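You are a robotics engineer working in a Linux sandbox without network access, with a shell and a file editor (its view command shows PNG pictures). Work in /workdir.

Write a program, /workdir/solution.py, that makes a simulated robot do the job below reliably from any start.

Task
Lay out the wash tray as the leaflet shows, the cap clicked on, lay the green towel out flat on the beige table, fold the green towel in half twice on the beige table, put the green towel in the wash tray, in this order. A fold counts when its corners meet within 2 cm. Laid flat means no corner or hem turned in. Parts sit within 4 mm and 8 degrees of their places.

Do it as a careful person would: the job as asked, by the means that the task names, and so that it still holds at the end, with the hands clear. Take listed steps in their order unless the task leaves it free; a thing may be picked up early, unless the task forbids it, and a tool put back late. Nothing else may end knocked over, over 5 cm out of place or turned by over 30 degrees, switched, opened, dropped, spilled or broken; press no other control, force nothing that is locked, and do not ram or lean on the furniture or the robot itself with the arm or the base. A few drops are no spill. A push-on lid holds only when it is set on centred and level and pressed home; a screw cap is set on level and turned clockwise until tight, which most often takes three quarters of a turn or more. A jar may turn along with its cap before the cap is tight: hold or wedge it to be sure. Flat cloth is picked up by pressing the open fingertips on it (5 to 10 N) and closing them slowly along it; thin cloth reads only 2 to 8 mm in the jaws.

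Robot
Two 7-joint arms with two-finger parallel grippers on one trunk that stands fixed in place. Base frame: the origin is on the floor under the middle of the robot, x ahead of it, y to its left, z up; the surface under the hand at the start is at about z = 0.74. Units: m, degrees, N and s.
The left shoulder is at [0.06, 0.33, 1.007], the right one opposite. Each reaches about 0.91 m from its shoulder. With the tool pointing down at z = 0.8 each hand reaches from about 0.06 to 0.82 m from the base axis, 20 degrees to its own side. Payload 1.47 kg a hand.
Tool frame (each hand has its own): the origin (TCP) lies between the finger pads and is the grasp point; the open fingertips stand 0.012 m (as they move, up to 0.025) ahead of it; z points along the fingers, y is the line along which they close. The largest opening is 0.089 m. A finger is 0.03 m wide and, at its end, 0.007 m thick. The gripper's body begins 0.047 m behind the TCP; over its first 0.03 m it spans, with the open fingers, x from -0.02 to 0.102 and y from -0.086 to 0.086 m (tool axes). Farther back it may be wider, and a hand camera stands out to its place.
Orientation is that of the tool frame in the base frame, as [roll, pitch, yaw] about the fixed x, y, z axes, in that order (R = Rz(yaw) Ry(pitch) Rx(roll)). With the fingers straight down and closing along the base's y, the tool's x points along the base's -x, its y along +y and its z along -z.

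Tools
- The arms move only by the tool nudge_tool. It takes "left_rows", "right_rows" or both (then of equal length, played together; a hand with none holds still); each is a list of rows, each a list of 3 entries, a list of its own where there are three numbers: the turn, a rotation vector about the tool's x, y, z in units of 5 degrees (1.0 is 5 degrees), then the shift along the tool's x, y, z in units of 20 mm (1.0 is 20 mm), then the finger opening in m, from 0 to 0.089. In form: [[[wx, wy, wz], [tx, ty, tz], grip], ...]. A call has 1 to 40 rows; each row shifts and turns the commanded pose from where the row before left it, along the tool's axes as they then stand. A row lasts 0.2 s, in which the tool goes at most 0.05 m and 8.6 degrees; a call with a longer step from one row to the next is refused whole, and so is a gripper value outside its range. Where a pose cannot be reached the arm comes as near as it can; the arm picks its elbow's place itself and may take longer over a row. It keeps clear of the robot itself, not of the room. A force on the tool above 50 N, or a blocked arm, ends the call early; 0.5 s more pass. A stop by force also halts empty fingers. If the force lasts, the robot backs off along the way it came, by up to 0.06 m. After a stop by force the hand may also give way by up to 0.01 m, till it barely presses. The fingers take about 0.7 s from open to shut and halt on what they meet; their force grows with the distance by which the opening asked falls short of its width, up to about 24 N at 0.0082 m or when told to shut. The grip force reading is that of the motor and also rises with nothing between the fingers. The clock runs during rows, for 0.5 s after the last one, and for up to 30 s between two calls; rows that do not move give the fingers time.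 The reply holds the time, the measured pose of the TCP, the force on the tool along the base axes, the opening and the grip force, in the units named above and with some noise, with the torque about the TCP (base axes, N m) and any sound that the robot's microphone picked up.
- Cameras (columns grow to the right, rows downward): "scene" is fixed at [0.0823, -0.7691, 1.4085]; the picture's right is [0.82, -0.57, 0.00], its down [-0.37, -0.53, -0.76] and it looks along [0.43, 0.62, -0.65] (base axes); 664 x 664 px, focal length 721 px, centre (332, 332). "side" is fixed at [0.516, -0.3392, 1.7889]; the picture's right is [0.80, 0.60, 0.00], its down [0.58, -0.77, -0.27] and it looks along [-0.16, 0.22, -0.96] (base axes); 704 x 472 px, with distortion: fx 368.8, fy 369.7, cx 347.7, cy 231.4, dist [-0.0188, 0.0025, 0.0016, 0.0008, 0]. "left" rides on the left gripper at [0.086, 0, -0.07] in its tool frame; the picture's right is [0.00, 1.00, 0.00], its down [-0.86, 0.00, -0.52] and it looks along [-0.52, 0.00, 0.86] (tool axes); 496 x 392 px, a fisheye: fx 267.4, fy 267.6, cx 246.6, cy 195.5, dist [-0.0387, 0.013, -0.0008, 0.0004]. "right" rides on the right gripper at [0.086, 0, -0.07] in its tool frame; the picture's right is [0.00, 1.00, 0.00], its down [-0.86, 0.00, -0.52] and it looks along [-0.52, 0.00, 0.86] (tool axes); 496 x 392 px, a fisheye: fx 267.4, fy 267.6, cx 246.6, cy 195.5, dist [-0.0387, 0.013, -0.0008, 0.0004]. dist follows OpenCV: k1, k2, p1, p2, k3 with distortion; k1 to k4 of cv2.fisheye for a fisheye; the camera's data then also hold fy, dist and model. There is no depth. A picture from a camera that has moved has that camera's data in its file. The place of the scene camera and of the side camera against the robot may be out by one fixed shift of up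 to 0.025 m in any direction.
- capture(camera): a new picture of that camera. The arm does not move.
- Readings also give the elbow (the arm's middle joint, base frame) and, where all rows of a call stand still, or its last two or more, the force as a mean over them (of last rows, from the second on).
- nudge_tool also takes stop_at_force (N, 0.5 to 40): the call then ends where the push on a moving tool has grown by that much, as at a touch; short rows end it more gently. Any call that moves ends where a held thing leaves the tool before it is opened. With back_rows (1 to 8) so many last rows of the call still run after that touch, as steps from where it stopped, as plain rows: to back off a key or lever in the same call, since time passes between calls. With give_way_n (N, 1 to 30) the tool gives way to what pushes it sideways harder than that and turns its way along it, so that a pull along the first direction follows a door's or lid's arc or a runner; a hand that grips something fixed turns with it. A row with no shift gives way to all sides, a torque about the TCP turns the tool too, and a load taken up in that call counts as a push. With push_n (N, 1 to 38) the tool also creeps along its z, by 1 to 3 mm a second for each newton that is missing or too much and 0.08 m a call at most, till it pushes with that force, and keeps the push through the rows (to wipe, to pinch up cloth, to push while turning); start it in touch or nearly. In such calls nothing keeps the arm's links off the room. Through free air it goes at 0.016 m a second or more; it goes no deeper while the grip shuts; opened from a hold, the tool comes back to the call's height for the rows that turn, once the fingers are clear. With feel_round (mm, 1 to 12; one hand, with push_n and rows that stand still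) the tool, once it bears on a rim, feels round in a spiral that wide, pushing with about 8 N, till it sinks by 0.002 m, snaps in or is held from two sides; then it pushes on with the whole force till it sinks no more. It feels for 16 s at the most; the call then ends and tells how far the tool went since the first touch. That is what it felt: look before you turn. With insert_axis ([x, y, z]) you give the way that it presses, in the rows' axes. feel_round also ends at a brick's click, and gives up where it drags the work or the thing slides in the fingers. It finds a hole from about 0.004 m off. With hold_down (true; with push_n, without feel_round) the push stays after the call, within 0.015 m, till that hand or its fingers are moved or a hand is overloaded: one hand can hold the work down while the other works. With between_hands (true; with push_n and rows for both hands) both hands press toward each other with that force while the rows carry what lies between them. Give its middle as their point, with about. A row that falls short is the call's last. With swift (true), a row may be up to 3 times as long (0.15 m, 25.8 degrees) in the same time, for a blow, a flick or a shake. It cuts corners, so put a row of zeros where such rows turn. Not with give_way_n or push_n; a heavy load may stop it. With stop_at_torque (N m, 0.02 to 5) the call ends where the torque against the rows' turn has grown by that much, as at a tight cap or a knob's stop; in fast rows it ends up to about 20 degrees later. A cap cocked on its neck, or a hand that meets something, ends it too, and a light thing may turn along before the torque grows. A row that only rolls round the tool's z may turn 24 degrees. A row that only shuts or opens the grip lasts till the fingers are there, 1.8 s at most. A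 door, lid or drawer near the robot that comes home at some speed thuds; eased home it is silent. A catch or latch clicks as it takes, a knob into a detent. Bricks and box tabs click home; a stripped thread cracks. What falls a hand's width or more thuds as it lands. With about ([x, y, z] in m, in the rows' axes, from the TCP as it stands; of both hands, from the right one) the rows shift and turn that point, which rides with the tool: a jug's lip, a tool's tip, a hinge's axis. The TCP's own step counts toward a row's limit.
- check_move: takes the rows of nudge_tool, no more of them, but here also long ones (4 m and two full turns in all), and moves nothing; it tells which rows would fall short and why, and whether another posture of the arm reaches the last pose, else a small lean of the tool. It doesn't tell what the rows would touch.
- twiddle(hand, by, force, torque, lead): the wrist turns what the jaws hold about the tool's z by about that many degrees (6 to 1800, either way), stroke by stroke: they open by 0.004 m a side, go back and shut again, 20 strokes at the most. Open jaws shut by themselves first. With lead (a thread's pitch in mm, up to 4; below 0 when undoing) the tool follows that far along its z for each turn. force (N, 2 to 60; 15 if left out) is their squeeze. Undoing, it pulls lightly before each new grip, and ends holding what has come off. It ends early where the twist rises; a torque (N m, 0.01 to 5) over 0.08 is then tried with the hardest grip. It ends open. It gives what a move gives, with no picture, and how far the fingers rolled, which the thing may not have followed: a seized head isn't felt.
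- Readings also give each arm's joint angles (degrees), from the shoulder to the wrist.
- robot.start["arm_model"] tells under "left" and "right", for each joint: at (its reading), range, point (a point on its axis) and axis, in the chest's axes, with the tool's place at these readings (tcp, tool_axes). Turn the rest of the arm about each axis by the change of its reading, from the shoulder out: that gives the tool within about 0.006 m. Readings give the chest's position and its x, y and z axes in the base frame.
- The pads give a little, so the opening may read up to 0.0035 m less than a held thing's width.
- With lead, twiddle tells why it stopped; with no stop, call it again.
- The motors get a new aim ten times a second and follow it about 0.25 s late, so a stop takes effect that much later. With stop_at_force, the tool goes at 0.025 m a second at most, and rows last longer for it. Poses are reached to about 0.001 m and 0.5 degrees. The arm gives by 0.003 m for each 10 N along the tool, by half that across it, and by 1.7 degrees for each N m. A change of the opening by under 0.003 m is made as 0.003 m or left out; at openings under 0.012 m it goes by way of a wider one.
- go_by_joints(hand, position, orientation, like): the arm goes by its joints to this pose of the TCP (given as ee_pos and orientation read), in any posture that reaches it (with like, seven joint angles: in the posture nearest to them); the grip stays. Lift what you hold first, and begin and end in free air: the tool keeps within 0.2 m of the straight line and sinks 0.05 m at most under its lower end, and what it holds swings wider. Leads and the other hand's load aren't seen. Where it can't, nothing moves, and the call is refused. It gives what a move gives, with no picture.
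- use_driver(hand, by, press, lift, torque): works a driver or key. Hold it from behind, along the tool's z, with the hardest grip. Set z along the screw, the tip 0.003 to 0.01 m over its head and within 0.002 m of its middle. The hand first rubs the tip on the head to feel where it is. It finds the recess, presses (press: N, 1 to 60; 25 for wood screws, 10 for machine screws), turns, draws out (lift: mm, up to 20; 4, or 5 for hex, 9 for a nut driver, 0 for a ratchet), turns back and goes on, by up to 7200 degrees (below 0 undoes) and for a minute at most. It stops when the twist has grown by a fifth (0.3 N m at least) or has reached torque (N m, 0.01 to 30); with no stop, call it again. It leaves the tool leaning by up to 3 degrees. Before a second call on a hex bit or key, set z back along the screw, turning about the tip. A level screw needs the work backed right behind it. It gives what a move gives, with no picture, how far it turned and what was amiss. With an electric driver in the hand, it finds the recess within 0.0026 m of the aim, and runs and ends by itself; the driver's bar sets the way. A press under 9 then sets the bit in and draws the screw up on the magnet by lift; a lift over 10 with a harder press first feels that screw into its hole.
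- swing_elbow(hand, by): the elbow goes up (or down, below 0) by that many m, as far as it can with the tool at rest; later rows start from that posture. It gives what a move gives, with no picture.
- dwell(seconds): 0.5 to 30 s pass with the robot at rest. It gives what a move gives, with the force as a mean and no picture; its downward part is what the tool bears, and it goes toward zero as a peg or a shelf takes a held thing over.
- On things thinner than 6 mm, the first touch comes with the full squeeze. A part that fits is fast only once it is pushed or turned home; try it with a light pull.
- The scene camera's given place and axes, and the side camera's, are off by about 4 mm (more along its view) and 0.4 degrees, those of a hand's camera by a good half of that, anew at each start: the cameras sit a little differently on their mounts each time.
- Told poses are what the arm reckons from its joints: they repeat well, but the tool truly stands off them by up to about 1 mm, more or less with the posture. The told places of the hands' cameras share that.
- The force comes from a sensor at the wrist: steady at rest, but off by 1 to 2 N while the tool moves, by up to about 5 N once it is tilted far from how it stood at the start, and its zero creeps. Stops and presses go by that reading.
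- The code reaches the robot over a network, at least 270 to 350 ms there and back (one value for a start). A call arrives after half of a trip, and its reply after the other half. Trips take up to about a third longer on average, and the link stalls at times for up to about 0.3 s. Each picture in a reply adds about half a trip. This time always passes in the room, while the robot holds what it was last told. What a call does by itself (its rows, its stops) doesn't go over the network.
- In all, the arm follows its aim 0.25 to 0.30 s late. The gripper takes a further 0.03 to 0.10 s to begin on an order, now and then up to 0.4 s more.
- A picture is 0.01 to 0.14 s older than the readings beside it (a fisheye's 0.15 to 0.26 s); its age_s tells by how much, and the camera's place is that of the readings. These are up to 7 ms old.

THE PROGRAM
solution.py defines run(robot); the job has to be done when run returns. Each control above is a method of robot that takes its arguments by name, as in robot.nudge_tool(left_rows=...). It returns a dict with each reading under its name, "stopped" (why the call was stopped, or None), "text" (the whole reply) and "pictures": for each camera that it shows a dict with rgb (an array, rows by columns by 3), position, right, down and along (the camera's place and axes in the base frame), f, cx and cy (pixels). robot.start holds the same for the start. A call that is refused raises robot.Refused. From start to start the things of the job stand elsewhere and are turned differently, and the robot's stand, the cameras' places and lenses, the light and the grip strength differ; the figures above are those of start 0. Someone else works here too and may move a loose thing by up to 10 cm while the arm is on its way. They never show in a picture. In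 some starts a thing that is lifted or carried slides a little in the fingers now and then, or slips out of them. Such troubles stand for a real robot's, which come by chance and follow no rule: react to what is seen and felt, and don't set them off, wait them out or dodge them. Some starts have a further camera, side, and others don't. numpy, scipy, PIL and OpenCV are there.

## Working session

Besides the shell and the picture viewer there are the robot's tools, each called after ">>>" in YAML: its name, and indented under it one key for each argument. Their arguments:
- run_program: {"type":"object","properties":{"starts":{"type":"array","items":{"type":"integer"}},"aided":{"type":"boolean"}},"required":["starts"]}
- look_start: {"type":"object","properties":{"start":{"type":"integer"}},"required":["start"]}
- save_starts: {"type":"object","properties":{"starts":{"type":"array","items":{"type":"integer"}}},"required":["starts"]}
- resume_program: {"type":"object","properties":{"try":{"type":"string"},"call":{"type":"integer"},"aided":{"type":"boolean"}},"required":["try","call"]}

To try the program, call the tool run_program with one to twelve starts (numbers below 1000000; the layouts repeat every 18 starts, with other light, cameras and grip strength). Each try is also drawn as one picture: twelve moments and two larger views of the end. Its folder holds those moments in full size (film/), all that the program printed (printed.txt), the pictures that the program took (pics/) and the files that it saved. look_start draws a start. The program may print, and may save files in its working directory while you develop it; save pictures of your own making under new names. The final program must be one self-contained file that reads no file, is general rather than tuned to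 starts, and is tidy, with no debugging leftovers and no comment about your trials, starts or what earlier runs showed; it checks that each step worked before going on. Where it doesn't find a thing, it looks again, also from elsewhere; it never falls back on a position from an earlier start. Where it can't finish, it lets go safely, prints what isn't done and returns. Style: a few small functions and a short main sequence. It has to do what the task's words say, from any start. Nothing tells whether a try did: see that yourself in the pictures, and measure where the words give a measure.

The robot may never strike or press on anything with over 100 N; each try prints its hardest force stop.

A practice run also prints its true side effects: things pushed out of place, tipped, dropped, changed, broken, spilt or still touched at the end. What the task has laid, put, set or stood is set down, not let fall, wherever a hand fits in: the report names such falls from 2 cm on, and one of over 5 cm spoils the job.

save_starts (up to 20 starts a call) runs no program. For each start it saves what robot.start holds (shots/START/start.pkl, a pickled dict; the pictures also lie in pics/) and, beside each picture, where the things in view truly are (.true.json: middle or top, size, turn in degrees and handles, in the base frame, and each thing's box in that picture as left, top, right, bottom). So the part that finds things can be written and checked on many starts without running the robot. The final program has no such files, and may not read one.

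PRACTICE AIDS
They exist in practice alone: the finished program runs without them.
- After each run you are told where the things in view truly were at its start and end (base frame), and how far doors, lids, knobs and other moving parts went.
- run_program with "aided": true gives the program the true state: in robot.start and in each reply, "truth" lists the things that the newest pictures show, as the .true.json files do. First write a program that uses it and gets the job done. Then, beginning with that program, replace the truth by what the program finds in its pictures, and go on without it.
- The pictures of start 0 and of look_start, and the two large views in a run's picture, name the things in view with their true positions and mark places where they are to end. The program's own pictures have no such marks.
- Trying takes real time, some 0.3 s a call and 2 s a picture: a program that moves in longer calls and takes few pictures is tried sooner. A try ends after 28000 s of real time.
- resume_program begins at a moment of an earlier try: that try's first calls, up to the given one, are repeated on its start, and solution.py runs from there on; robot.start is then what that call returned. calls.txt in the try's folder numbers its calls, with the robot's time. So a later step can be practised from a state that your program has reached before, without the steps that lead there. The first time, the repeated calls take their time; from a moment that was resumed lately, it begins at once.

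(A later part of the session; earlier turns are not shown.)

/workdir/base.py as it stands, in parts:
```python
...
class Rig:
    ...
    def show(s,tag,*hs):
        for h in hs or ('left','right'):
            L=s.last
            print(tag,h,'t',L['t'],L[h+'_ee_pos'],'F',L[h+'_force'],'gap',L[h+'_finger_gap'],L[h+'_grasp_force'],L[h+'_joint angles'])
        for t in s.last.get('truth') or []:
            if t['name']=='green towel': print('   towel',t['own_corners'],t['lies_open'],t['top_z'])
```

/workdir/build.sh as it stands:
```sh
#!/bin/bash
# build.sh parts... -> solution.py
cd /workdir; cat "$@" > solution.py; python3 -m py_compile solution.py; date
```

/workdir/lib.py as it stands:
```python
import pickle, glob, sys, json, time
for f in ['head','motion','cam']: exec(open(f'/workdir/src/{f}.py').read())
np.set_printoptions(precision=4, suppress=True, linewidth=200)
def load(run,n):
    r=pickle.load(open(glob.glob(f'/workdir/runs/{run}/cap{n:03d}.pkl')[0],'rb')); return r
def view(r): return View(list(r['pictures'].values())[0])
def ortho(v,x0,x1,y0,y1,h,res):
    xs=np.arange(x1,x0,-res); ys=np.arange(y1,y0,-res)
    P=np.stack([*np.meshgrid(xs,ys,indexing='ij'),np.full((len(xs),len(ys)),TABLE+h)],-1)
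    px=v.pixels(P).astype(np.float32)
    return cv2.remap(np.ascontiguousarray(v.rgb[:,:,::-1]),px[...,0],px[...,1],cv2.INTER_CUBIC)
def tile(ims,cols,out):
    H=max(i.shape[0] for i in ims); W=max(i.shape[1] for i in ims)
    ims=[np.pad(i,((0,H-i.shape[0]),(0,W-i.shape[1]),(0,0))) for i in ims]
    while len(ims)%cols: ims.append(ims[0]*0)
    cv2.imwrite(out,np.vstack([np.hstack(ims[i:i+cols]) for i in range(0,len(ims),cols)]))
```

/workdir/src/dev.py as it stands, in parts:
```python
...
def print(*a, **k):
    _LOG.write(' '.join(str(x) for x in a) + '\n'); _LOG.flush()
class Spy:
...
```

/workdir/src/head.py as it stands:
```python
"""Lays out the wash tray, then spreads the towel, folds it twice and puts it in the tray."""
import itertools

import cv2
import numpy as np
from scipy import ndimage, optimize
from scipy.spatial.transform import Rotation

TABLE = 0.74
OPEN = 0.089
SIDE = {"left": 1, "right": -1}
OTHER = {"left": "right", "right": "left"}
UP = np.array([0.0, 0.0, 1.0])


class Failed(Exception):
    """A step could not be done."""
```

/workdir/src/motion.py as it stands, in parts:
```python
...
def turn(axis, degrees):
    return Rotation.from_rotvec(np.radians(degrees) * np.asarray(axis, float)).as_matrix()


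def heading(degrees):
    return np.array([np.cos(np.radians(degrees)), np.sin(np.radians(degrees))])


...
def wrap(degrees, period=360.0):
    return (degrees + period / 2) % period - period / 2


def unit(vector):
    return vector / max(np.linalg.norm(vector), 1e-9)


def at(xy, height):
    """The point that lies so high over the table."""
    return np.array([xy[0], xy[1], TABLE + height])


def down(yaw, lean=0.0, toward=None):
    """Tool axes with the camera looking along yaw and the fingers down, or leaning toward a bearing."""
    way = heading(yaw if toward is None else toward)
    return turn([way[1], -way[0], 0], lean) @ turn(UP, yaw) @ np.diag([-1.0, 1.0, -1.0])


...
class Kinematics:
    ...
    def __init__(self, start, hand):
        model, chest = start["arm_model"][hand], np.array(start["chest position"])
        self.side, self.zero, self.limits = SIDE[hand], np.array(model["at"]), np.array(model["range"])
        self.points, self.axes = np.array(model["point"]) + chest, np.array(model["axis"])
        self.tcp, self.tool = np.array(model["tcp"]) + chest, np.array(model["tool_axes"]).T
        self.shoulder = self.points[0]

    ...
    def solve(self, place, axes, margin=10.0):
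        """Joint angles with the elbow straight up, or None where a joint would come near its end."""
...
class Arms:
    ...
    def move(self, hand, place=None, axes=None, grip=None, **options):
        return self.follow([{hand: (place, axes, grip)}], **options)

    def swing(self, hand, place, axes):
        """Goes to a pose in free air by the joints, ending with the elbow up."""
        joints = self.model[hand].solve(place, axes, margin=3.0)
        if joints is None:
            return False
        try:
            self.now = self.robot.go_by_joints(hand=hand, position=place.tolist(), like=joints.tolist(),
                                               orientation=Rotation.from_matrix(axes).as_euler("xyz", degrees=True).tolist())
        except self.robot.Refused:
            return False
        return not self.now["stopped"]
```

View /workdir/v/a.png

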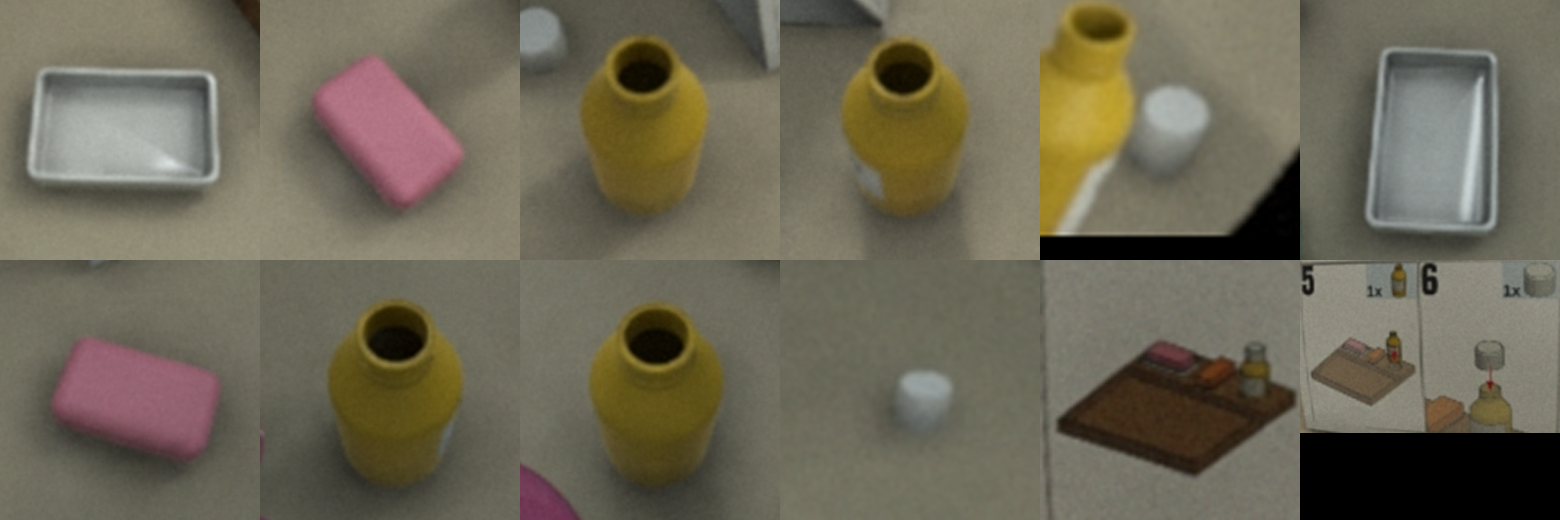

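```bash
cd /workdir
cat > src/cam.py <<'E'
# ---------------------------------------------------------------- pictures

# log(red/green), log(blue/green) and log brightness, each against the beige table
COLOURS = {
    "table": [(0, 0, 0), (0, 0.02, -0.5)],
    "white": [(-0.055, 0.13, 0.35), (-0.06, 0.14, -0.15)],
    "grey": [(-0.09, 0.18, -0.7)],
    "dark": [(0, 0.1, -1.5)],
    "wood": [(0.2, -0.11, -0.3), (0.27, -0.2, -0.9)],
    "green": [(-0.64, -0.15, -0.6), (-0.3, -0.05, -0.45), (-0.6, -0.1, -1.4)],
    "pink": [(0.38, 0.28, 0.1)],
    "magenta": [(0.58, 0.43, -0.55)],
    "orange": [(0.5, -0.55, -0.25), (0.62, -0.7, -0.7)],
    "yellow": [(0.13, -0.65, -0.2), (0.15, -1.2, -0.8)],
    "blue": [(-0.7, 0.65, -0.7)],
}
NAMES = list(COLOURS)
FINGER_ROWS = 335


def tint(rgb):
    logs = np.log(cv2.GaussianBlur(rgb.astype(np.float32), (0, 0), 1.0) + 4)
    return np.stack([logs[..., 0] - logs[..., 1], logs[..., 2] - logs[..., 1], logs.mean(-1)], -1)


def sample(image, pixels):
    """Reads an image between its pixels; 0 beyond its edge."""
    return ndimage.map_coordinates(image, [pixels[..., 1], pixels[..., 0]], order=1)


class View:
    """A picture of a hand's fisheye camera: its geometry and the colour name of each pixel."""

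    def __init__(self, picture, mount=np.zeros(6)):
        self.rgb = picture["rgb"]
        self.told = np.array(picture["position"], float), np.array([picture[k] for k in ("right", "down", "along")], float).T
        self.focal = np.array([picture["f"], picture["fy"]])
        self.centre = np.array([picture["cx"], picture["cy"]])
        self.lens = np.r_[picture["dist"][::-1], 1.0]
        self.remount(mount)
        self.tint = tint(self.rgb)
        self.tint -= self.table_tint()
        shades = [(index, shade) for index, name in enumerate(NAMES) for shade in COLOURS[name]]
        distance = [(((self.tint - np.float32(shade)) * np.float32([1, 1, 0.16])) ** 2).sum(-1) for _, shade in shades]
        self.labels = np.array([index for index, _ in shades])[np.argmin(distance, 0)]
        self.labels[FINGER_ROWS:] = NAMES.index("dark")
        blocked = cv2.morphologyEx(self.mask("dark"), cv2.MORPH_OPEN, np.ones((9, 9)))
        self.clear = 1 - cv2.dilate(blocked, np.ones((7, 7)))

    def remount(self, mount):
        """Corrects the told pose by a shift (m) and a turn (rad) along the camera's axes."""
        place, axes = self.told
        self.place, self.axes = place + axes @ mount[:3], axes @ Rotation.from_rotvec(mount[3:]).as_matrix()

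    def table_tint(self):
        tints = self.tint[:FINGER_ROWS:2, ::2].reshape(-1, 3)
        yellowness = tints[:, 0] - tints[:, 1]
        beige = tints[(np.abs(tints[:, 0] - 0.02) < 0.12) & (yellowness > 0.07) & (yellowness < 0.4) & (tints[:, 2] > 4.2)]
        if len(beige) < 50:
            return np.float32([0.02, -0.14, 4.85])
        counts = np.histogram2d(beige[:, 0], beige[:, 1], bins=60, range=[[-0.3, 0.3], [-0.5, 0.1]])[0]
        peak = np.unravel_index(ndimage.gaussian_filter(counts, 1.5).argmax(), counts.shape)
        near = np.linalg.norm(beige[:, :2] - (np.array(peak) * 0.01 - [0.295, 0.495]), axis=1) < 0.04
        return np.median(beige[near], 0)

    def mask(self, *names):
        return np.isin(self.labels, [NAMES.index(name) for name in names]).astype(np.float32)

    def pixels(self, points):
        local = (points - self.place) @ self.axes
        radius = np.hypot(local[..., 0], local[..., 1]) + 1e-12
        angle = np.minimum(np.arctan2(radius, local[..., 2]), 1.5)
        return self.centre + self.focal * local[..., :2] * (angle * np.polyval(self.lens, angle ** 2) / radius)[..., None]

    def rays(self, pixels):
        flat = (np.asarray(pixels, float) - self.centre) / self.focal
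        angle = radius = np.linalg.norm(flat, axis=-1) + 1e-12
        for _ in range(5):
            angle = radius / np.polyval(self.lens, angle ** 2)
        return np.concatenate([flat * (np.sin(angle) / radius)[..., None], np.cos(angle)[..., None]], -1) @ self.axes.T

    def ground(self, pixels, height=0.0):
        """Where the rays of these pixels come down to a height over the table."""
        rays = self.rays(pixels)
        return self.place + rays * ((TABLE + height - self.place[2]) / np.minimum(rays[..., 2], -1e-3))[..., None]


# ---------------------------------------------------------------- rigid things; a pose is [x, y, height of the foot, yaw]

class Shape:
    """A convex thing of one colour: a rounded rectangle, drawn in by some inset at each height."""

    def __init__(self, colour, length, width, radius, profile):
        self.colour, self.length, self.width = colour, length, width
        self.height, self.round = profile[-1][0], radius * 2 >= length
        self.middle = (profile[0][0] + self.height) / 2
        ways = heading(np.arange(7.5, 360, 15)).T
        centres = np.sign(ways) * (np.array([length, width]) / 2 - radius)
        self.points = np.vstack([np.c_[centres + ways * (radius - inset), np.full(len(ways), z)] for z, inset in profile])


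def posed(points, pose):
    return points @ turn(UP, pose[3]).T + at(pose[:2], pose[2])


def outline(shape, pose, view, count=80):
    """Points of the shape that lie along its outline in a view, with their pixels and outward normals."""
    rays = posed(shape.points, pose) - view.place
    flat = rays[:, :2] / np.maximum(-rays[:, 2:], 1e-3)
    loop = cv2.convexHull(flat.astype(np.float32), returnPoints=False).ravel()
    loop = np.r_[loop, loop[0]]
    run = np.r_[0, np.cumsum(np.linalg.norm(np.diff(flat[loop], axis=0), axis=1))]
    points = np.stack([np.interp(np.linspace(0, run[-1], count, endpoint=False), run, c) for c in shape.points[loop].T], 1)
    pixels = view.pixels(posed(points, pose))
    normals = (np.roll(pixels, 1, 0) - np.roll(pixels, -1, 0))[:, ::-1] * [1, -1]
    normals *= np.sign(np.sum(normals * (pixels - pixels.mean(0)))) / (np.linalg.norm(normals, axis=1, keepdims=True) + 1e-9)
    return points, pixels, normals


def edges(shape, pose, view, reach):
    """Outline points whose colour edge lies within reach (m), that edge's pixels, the normals, and how many were in sight."""
    points, pixels, normals = outline(shape, pose, view)
    span = max(2.5, reach * view.focal[0] / np.linalg.norm(at(pose[:2], pose[2]) - view.place))
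    steps = np.arange(-span - 1, span + 1.01, 0.5)
    lines = pixels[:, None] + steps[:, None] * normals[:, None]
    profile = ndimage.gaussian_filter1d(sample(view.mask(shape.colour), lines), 2.0, axis=1, mode="nearest")
    fall = profile[:, :-1] - profile[:, 1:]
    crossing = (profile[:, :-1] >= 0.5) & (profile[:, 1:] < 0.5)
    offsets = steps[:-1] + 0.5 * (profile[:, :-1] - 0.5) / np.maximum(fall, 1e-6)
    offset = offsets[np.arange(len(points)), np.where(crossing, np.abs(offsets), 1e9).argmin(1)]
    found = pixels + np.clip(offset, -99, 99)[:, None] * normals
    in_sight = sample(view.clear, pixels) > 0.99
    good = crossing.any(1) & in_sight & (sample(view.clear, found) > 0.99)
    return points[good], found[good], normals[good], in_sight.sum()


def misfit(pose, views, matches):
    return np.concatenate([np.sum((view.pixels(posed(points, pose)) - found) * normals, 1)
                           for view, (points, found, normals, _) in zip(views, matches)])


def fit(shape, pose, views, free=(0, 1, 3), reaches=(0.015, 0.008, 0.004, 0.002)):
    """Fits the shape's outline to the views; gives the pose and the share of the outline that agrees."""
    pose, free = np.array(pose, float), [i for i in free if i != 3 or not shape.round]
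    scale = np.array([0.001, 0.001, 0.001, 1.0])[free]

    def moved(change):
        return pose + np.bincount(free, change * scale, 4)

    for reach in reaches:
        matches = [edges(shape, pose, view, reach) for view in views]
        if sum(len(match[0]) for match in matches) < 15:
            return pose, 0.0
        pose = moved(optimize.least_squares(lambda change: np.r_[misfit(moved(change), views, matches), 0.05 * change],
                                            np.zeros(len(free)), loss="cauchy", f_scale=reach * 350, max_nfev=8).x)
    return pose, np.sum(np.abs(misfit(pose, views, matches)) < 1.8) / max(sum(match[3] for match in matches), 45)


def find(shape, views, wanted=lambda pose: True):
    """The pose that agrees best with all views, starting from the blobs of the shape's colour in each."""
    tried, best = [], (None, 0.0)
    for view in views:
        mask = cv2.morphologyEx(view.mask(shape.colour), cv2.MORPH_OPEN, np.ones((3, 3))).astype(np.uint8)
        for contour in cv2.findContours(mask, cv2.RETR_EXTERNAL, cv2.CHAIN_APPROX_NONE)[0]:
            centre, sides, yaw = cv2.minAreaRect(view.ground(contour[:, 0], shape.middle)[:, :2].astype(np.float32))
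            pose = np.array([*centre, 0, yaw + 90 * (sides[1] > sides[0])])
            sized = 0.5 * shape.width < min(sides) and max(sides) < 1.3 * shape.length + 2 * shape.height
            if not sized or not wanted(pose) or sum(np.linalg.norm(pose[:2] - old) < 0.01 for old in tried) > 1:
                continue
            tried.append(pose[:2])
            best = max(best, fit(shape, pose, views), key=lambda result: result[1])
    return best


def calibrate(shape, pose, views):
    """The camera's true seat on its mount, and the shape's pose, from views of it from several sides."""
    scale, state = np.r_[0.001, 0.001, 0, 0.2, [0.001] * 3, [0.002] * 3], np.zeros(10)

    def errors(state, matches):
        for view in views:
            view.remount(state[4:] * scale[4:])
        return np.r_[misfit(pose + state[:4] * scale[:4], views, matches), 0.01 * state[:4], 0.7 * state[4:]]

    for reach in (0.01, 0.005, 0.003):
        matches = [edges(shape, pose + state[:4] * scale[:4], view, reach) for view in views]
        state = optimize.least_squares(errors, state, args=(matches,), loss="cauchy", f_scale=reach * 250).x
        errors(state, matches)
    return state[4:] * scale[4:], pose + state[:4] * scale[:4]


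E
cat > src/shapes.py <<'E'
TRAY = Shape("wood", 0.306, 0.290, 0.0005, [(0, 0), (0.028, 0)])
DISH = Shape("white", 0.090, 0.058, 0.006, [(0, 0.003), (0.0175, 0)])
SOAP = Shape("pink", 0.074, 0.044, 0.008, [(0, 0.007), (0.002, 0.002), (0.007, 0), (0.019, 0), (0.024, 0.002), (0.026, 0.007)])
SCRUBBER = Shape("orange", 0.076, 0.032, 0.005, [(0.014, 0.002), (0.017, 0), (0.026, 0), (0.030, 0.003)])
BOTTLE = Shape("yellow", 0.050, 0.050, 0.025, [(0, 0.002), (0.003, 0), (0.074, 0), (0.106, 0.012)])
CAP = Shape("white", 0.033, 0.033, 0.0165, [(0, 0), (0.021, 0), (0.023, 0.002)])


E
sed -i "s/'cam'\]/'cam','shapes']/" lib.py
cat >> lib.py <<'E'
PAL=np.array([(140,170,180),(255,255,255),(120,120,120),(0,0,0),(30,70,120),(0,160,0),(200,160,255),(160,0,200),(0,120,255),(0,230,230),(255,0,0)],np.uint8)
def labimg(v): return (PAL[v.labels]*(0.5+0.5*v.clear[...,None])).astype(np.uint8)
TRUE={'white soap dish':DISH,'pink soap':SOAP,'orange hand scrubber':SCRUBBER,'yellow lotion bottle':BOTTLE,'white push cap':CAP}
E
cat > t1.py <<'E'
exec(open('/workdir/lib.py').read())
import re
ims=[]
for run,tr in (('005_start1',(0.395,-0.34)),('005_start13',(0.395,-0.39)),('005_start16',(0.395,-0.39))):
    t=time.time(); V=[view(load(run,n)) for n in (3,5,7,9,12,14,16,18)]; t1=time.time()
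    pose,sc=find(TRAY,V[:4]); print(run,pose,sc,t1-t,time.time()-t1)
    pose[3]=wrap(pose[3],90)
    for sub in ([0,1,2,3],[0,2,3],[4,5,6,7],range(8)):
        for v in V: v.remount(np.zeros(6))
        m,p=calibrate(TRAY,pose,[V[i] for i in sub]); print('  ',list(sub),(m*1000).round(1),((p-[*tr,0,0])*[1000,1000,1,1]).round(2))
    res=misfit(p,V,[edges(TRAY,p,v,0.003) for v in V]); print('   res',np.percentile(res,[10,50,90]))
    ims+=[labimg(V[0])[::-1,::-1]]
    name=None
    for l in open(f'runs/{run}/log.txt'):
        if l.strip() in TRUE: name=l.strip()
        mm=re.match(r'  #(\d+) capture',l)
        if mm and name:
            r=load(run,int(mm[1])); v=view(r); v.remount(m)
            t=[t for t in r['truth'] if t['name']==name]
            if not t: continue
            t=t[0]; tp=np.array([*t['centre'][:2],0,t['yaw']+90*('scrub' in name)])
            p,sc=find(TRUE[name],[v])
            if p is None: print('     ',name,None); continue
            e=p-tp; e[3]=wrap(e[3],180); print('     ',name,(e*[1000,1000,1,1]).round(1),round(sc,2))
tile(ims,3,'v/a.png')
E
python3 t1.py
```

```text
005_start1 [  0.3948  -0.3405   0.     180.1241] 0.5190311418685121 0.6965572834014893 0.09227228164672852
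   [0, 1, 2, 3] [ 4.1 -0.2 -3.1 -3.7 -0.6 -0.3] [ 0.46 -0.38  0.   -0.01]
   [0, 2, 3] [ 4.2 -0.3 -3.  -4.1 -1.1 -0.4] [ 0.52 -0.35  0.   -0.01]
   [4, 5, 6, 7] [  4.1  -2.5  -3.2 -10.4  -2.1  -0.9] [-0.04 -0.15  0.   -0.06]
   [0, 1, 2, 3, 4, 5, 6, 7] [ 3.6 -1.2 -3.1 -6.4  0.4 -3.5] [ 0.3  -0.56  0.    0.15]
   res [-0.4933 -0.0001  0.5597]
      white soap dish [ 0.5 -1.   0.   0.1] 1.0
      white soap dish [ 0.6 -0.2  0.   0.2] 0.95
      white soap dish [ 0.3 -1.8  0.  -0. ] 1.0
      pink soap [ 1.3 -0.7  0.  -0.2] 1.0
      pink soap [ 0.6 -1.   0.  -0. ] 1.0
      pink soap [ 0.1 -1.   0.  -0.2] 1.0
      white push cap [  6.4   5.5   0.  -29.5] 0.96
      white push cap [  6.    5.2   0.  -29.6] 0.95
      white push cap [  6.5   5.7   0.  -29.6] 0.99
005_start13 [  0.3956  -0.3882   0.     179.6252] 0.9790209790209791 0.6982872486114502 0.05663466453552246
   [0, 1, 2, 3] [-0.9 -0.1 -1.1 -1.1 -0.8  0. ] [ 0.39  1.8   0.   -0.24]
   [0, 2, 3] [-0.8  0.2 -1.  -0.1 -1.  -0. ] [ 0.37  1.76  0.   -0.24]
   [4, 5, 6, 7] [-1.1 -2.5 -1.4 -8.3 -3.2 -0.5] [-0.12  1.92  0.   -0.44]
   [0, 1, 2, 3, 4, 5, 6, 7] [-2.1 -0.9 -1.2 -3.4  2.1 -4.3] [ 0.22  1.45  0.   -0.06]
   res [-0.7554 -0.0197  0.7059]
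      white soap dish [ 0.1  0.2  0.  -0.2] 0.84
      white soap dish [-0.   2.6  0.   0.2] 0.66
      white soap dish [-0.2  0.7  0.  -0.2] 0.8
      pink soap [-0.2  0.5  0.   0.3] 1.0
      pink soap [-0.7 -0.1  0.   0.5] 1.0
      pink soap [-1.5  0.9  0.   0.3] 1.0
      yellow lotion bottle [ 0.1  1.   0.  53.7] 0.64
      yellow lotion bottle [ 0.5  1.7  0.  42.2] 0.59
      yellow lotion bottle [ 0.7 -0.1  0.  40.7] 0.6
      white push cap [  4.8   3.8   0.  -86.9] 0.81
      white push cap [  4.6   3.9   0.  -86.9] 0.8
      white push cap [  4.7   3.7   0.  -87.6] 0.81
005_start16 [  0.3938  -0.3892   0.     179.5302] 0.45084745762711864 0.6494462490081787 0.06918621063232422
   [0, 1, 2, 3] [ 2.1  1.3  9.2 -6.1  1.6  0.1] [-0.37  0.53  0.   -0.04]
   [0, 2, 3] [ 2.4  1.4  9.2 -6.   0.5 -0. ] [-0.31  0.57  0.   -0.02]
   [4, 5, 6, 7] [  4.    0.    8.6 -10.   -6.4  -0.5] [-0.47  0.99  0.   -0.23]
   [0, 1, 2, 3, 4, 5, 6, 7] [ 2.7  0.6  9.  -8.1  0.  -5.4] [-0.45  0.27  0.    0.19]
   res [-0.6157 -0.0235  0.5851]
      white soap dish [-0.6  1.3  0.  -0.6] 0.89
      white soap dish [ 0.1  1.   0.  -0.6] 0.98
      white soap dish [ 1.4  0.   0.  -0.6] 0.84
      pink soap [ 0.  -0.7  0.  -0. ] 1.0
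      pink soap [-0.1 -0.9  0.  -0.1] 1.0
      pink soap [-0.5 -0.   0.   0.1] 1.0
      yellow lotion bottle [  0.    0.7   0.  -59.2] 0.61
      yellow lotion bottle [ 0.3  0.8  0.  62.9] 0.61
      yellow lotion bottle [  0.4  -0.8   0.  -55.6] 0.68
      white push cap [ 5.4  6.7  0.  39.5] 1.0
      white push cap [ 5.3  6.4  0.  42.1] 1.0
      white push cap [ 5.2  6.8  0.  39.5] 1.0
```

```bash
cd /workdir; cat > t2.py <<'E'
exec(open('/workdir/lib.py').read())
G=[];ims=[]
res=0.00025
for run in ('005_start1','005_start13','005_start16'):
    V=[view(load(run,n)) for n in (3,5,7,9,12,14,16,18)]
    pose,sc=find(TRAY,V[:4]); pose[3]=wrap(pose[3],90)
    m,p=calibrate(TRAY,pose,V)
    for v in V[4:]:
        xs=np.arange(0.165,0.045,-res); ys=np.arange(0.16,-0.16,-res)
        P=np.stack([*np.meshgrid(xs,ys,indexing='ij'),np.full((len(xs),len(ys)),0.028)],-1)
        px=v.pixels(posed(P,p)).astype(np.float32)
        im=cv2.remap(np.log(v.rgb.astype(np.float32).mean(2)+5),px[...,0],px[...,1],cv2.INTER_CUBIC)
        ok=sample(v.clear,px)>0.99
        gx=np.abs(ndimage.gaussian_filter(im,2,order=(1,0))); gy=np.abs(ndimage.gaussian_filter(im,2,order=(0,1)))
        G.append(np.where(ok,np.hypot(gx,gy),np.nan))
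g=np.nan_to_num(np.nanmean(np.minimum(G,0.04),0))
from scipy.signal import find_peaks
def prof(ax,a,b):
    if ax=='x': pr=g[:,(ys>a)&(ys<b)].mean(1); c=xs
    else: pr=g[(xs>a)&(xs<b)].mean(0); c=ys
    k=find_peaks(pr,height=0.008,prominence=0.004)[0]; print(ax,a,b,(c[k]*1000).round(1))
prof('x',0.05,0.11); prof('x',-0.018,0.0); prof('x',-0.093,-0.087); prof('y',0.101,0.110)
cv2.imwrite('v/a.png',cv2.resize(np.clip(g*8000,0,255).astype(np.uint8),None,fx=.6,fy=.6,interpolation=cv2.INTER_AREA))
E
python3 t2.py 2>&1 | grep -v -i warn
```

```text
x 0.05 0.11 [158.  153.  134.7 132.2  75.5  59. ]
x -0.018 0.0 [158.  153.  143.5  72.2  66.7  58.7  52.2]
x -0.093 -0.087 [153.  132.2 125.5  87.2  77.5  58.5  54.7]
y 0.101 0.11 [ 144.5  127.5  122.2   39.     8.     3.   -20.   -25.3  -63.8 -118.  -145.3 -153.3]
```

```bash
cd /workdir
python3 - <<'E'
s=open('/workdir/src/motion.py').read()
s=s.replace('''    def swing(self, hand, place, axes):''','''    def route(self, hand, start, places, axes):
        """Poses through the places while the tool turns from start to axes the way its wrist allows."""
        model = self.model[hand]
        first, last = model.solve(*start, margin=0.0), model.solve(places[-1], axes, margin=0.0)
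        corners = np.array([start[0], *places])
        run = np.r_[0, np.cumsum(np.linalg.norm(np.diff(corners, axis=0), axis=1) + 1e-6)]
        whole = Rotation.from_matrix(axes @ start[1].T).as_rotvec(degrees=True)
        if first is not None and last is not None:
            roll = SIDE[hand] * (last[6] - last[0] - first[6] + first[0])
            if abs(roll - whole[2]) > 180:
                whole *= 1 - 360 / np.linalg.norm(whole)
        shares = np.unique(np.r_[np.linspace(0, 1, 4), run / run[-1]].round(3))[1:]
        return [(np.array([np.interp(share * run[-1], run, c) for c in corners.T]),
                 Rotation.from_rotvec(whole * share, degrees=True).as_matrix() @ start[1]) for share in shares]

    def swing(self, hand, place, axes):''')
open('/workdir/src/motion.py','w').write(s)
s=open('/workdir/src/head.py').read()
s=s.replace("from scipy.spatial.transform","from scipy.spatial import cKDTree\nfrom scipy.spatial.transform")
open('/workdir/src/head.py','w').write(s)
E
cat > src/room.py <<'E'
# ---------------------------------------------------------------- the work place

# how high a thing of each colour may stand over the table
TALLEST = {"table": -1, "white": 0.27, "grey": 0.07, "dark": 1, "wood": 0.03, "green": 0.08, "pink": 0.16,
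           "magenta": 0.16, "orange": 0.04, "yellow": 0.11, "blue": 0.14}
PARK = {"left": (np.array([0.36, 0.40, 1.10]), down(35, -15)), "right": (np.array([0.36, -0.40, 1.10]), down(-35, -15))}


def obstacles(views):
    """Points of a 1 cm grid that every view shows as filled by something."""
    grid = np.mgrid[0.15:1.05:0.01, -0.7:0.8:0.01, TABLE + 0.01:TABLE + 0.275:0.01].reshape(3, -1).T
    seen = np.zeros(len(grid))
    for view in views:
        pixels = view.pixels(grid)
        shown = sample(view.clear, pixels) > 0.99
        tallest = ndimage.maximum_filter(np.array([TALLEST[name] for name in NAMES], np.float32)[view.labels], 3)
        filled = ~shown | (sample(tallest, pixels) > grid[:, 2] - TABLE - 0.005)
        grid, seen = grid[filled], (seen + shown)[filled]
    return grid[seen >= 3]


def hand_spheres(gap):
    """The gripper as spheres [x, y, z, radius] in the tool frame."""
    half = [(0.007, gap / 2 + 0.005, 0.012, 0.008), (-0.007, gap / 2 + 0.005, 0.012, 0.008), (0, gap / 2 + 0.008, -0.015, 0.015),
            (0, gap / 2 + 0.02, -0.045, 0.018), (0, gap / 2 + 0.03, -0.065, 0.016),
            (0, 0.018, -0.075, 0.036), (0, 0.018, -0.11, 0.036), (0, 0.015, -0.14, 0.038)]
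    middle = [(-0.042, 0, -0.098, 0.024), (0.088, 0, -0.075, 0.022), (0.06, 0, -0.11, 0.012), (0, 0, -0.18, 0.045), (0, 0, -0.24, 0.055)]
    return np.vstack([half, np.array(half) * [1, -1, 1, 1], middle])


class Bench(Arms):
    """The robot together with what it has seen of the table."""

    def __init__(self, robot):
        super().__init__(robot)
        self.mount = {hand: np.zeros(6) for hand in SIDE}
        self.views, self.tray, self.clutter = [], None, None

    def look(self, hand):
        return View(self.robot.capture(camera=hand)["pictures"][hand], self.mount[hand])

    def travel(self, hand, place, axes, grip=None):
        """Takes an empty hand up, over and down to a pose."""
        here, high = self.place(hand), TABLE + 0.24
        if np.linalg.norm(here - place) < 0.07 and Rotation.from_matrix(axes @ self.axes(hand).T).magnitude() < 0.3:
            return self.move(hand, place, axes, grip)
        if here[2] < high - 0.01:
            self.move(hand, self.over(hand, here, self.axes(hand), high), speed=0.24)
        above = self.over(hand, place, axes, high)
        if not self.swing(hand, above, axes):
            self.park(OTHER[hand])
            if not self.swing(hand, above, axes):
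                return False
        if np.linalg.norm(above - place) > 0.002 or grip is not None and abs(grip - self.grip[hand]) > 0.002:
            return self.move(hand, place, axes, grip, speed=0.24)
        return True

    def over(self, hand, place, axes, height):
        """A place at that height over the given one, drawn toward the shoulder as far as the arm needs it."""
        inward = unit((self.model[hand].shoulder - place) * [1, 1, 0])
        for shift in np.arange(0, 0.2, 0.02):
            above = np.r_[place[:2], max(place[2], height)] + shift * inward
            if self.model[hand].solve(above, axes, margin=3.0) is not None:
                return above
        return np.r_[place[:2], max(place[2], height)]

    def park(self, hand):
        place, axes = PARK[hand]
        if np.linalg.norm(self.place(hand) - place) > 0.02:
            if self.place(hand)[2] < TABLE + 0.23:
                self.move(hand, self.over(hand, self.place(hand), self.axes(hand), TABLE + 0.24), speed=0.24)
            self.swing(hand, place, axes)

    def survey(self, shift=0.0):
        """Pictures of the whole table from both hands, and the clutter that they show."""
        self.views = []
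        for hand, far in (("left", 0.22), ("right", -0.13)):
            self.park(OTHER[hand])
            for place, axes in ((np.array([0.43, SIDE[hand] * 0.05 + shift, 1.09]), down(-SIDE[hand] * 10, -12)),
                                (np.array([0.69, far + shift, 1.09]), down(180, 25, 0)), PARK[hand]):
                if self.travel(hand, place, axes, OPEN):
                    self.views.append(self.look(hand))
        self.clutter = obstacles(self.views)

    def measure_tray(self):
        """Finds the tray and uses it to calibrate the right hand's camera."""
        for shift in (0.0, -0.06, 0.06):
            self.survey(shift)
            pose, agreement = find(TRAY, self.views)
            if agreement > 0.3:
                break
        else:
            raise Failed("the wash tray was not found")
        pose[3] = wrap(pose[3], 90)
        own = self.views[-3:]
        for yaw, height, ahead in ((-90, 0.15, 0.10), (-180, 0.24, 0.08), (-270, 0.15, 0.10)):
            place, axes = posed(np.array([ahead, 0, height]), pose), down(yaw + pose[3], -8)
            if self.travel("right", place, axes):
                own.append(self.look("right"))
        self.mount["right"], self.tray = calibrate(TRAY, pose, own)
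        self.views += own[3:]
        self.clutter = obstacles(self.views)

    def in_tray(self, x, y, height=0.0):
        return posed(np.array([x, y, height]), self.tray)

    def room(self, poses, gap, load=None, ignore=None):
        """The least distance from the gripper, and from spheres that it carries, to the table's clutter."""
        spheres = hand_spheres(gap) if load is None else np.vstack([hand_spheres(gap), load])
        centres = np.array([place + spheres[:, :3] @ axes.T for place, axes in poses])
        tree = ignore or cKDTree(self.clutter)
        over_table = np.where(spheres[:, 2] < -0.03, centres[..., 2] - TABLE, 1.0)
        return (np.minimum(tree.query(centres, distance_upper_bound=0.12)[0], over_table) - spheres[:, 3]).min()


E
cat > e3.py <<'E'
def run(robot):
    robot = Spy(robot); b = Bench(robot); T = robot.truth
    b.measure_tray(); print('tray', b.tray, b.mount['right']*1000, len(b.clutter))
    for n,s in {'white soap dish':DISH,'pink soap':SOAP,'orange hand scrubber':SCRUBBER,'yellow lotion bottle':BOTTLE,'white push cap':CAP}.items():
        t=time.time(); print(n, find(s,b.views), T[n]['centre'], T[n]['yaw'], time.time()-t)
E
./build.sh src/head.py src/motion.py src/cam.py src/shapes.py src/room.py src/dev.py e3.py; sed -i "s/'shapes'\]/'shapes','room']/" lib.py
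```

```text
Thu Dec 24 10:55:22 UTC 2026
```

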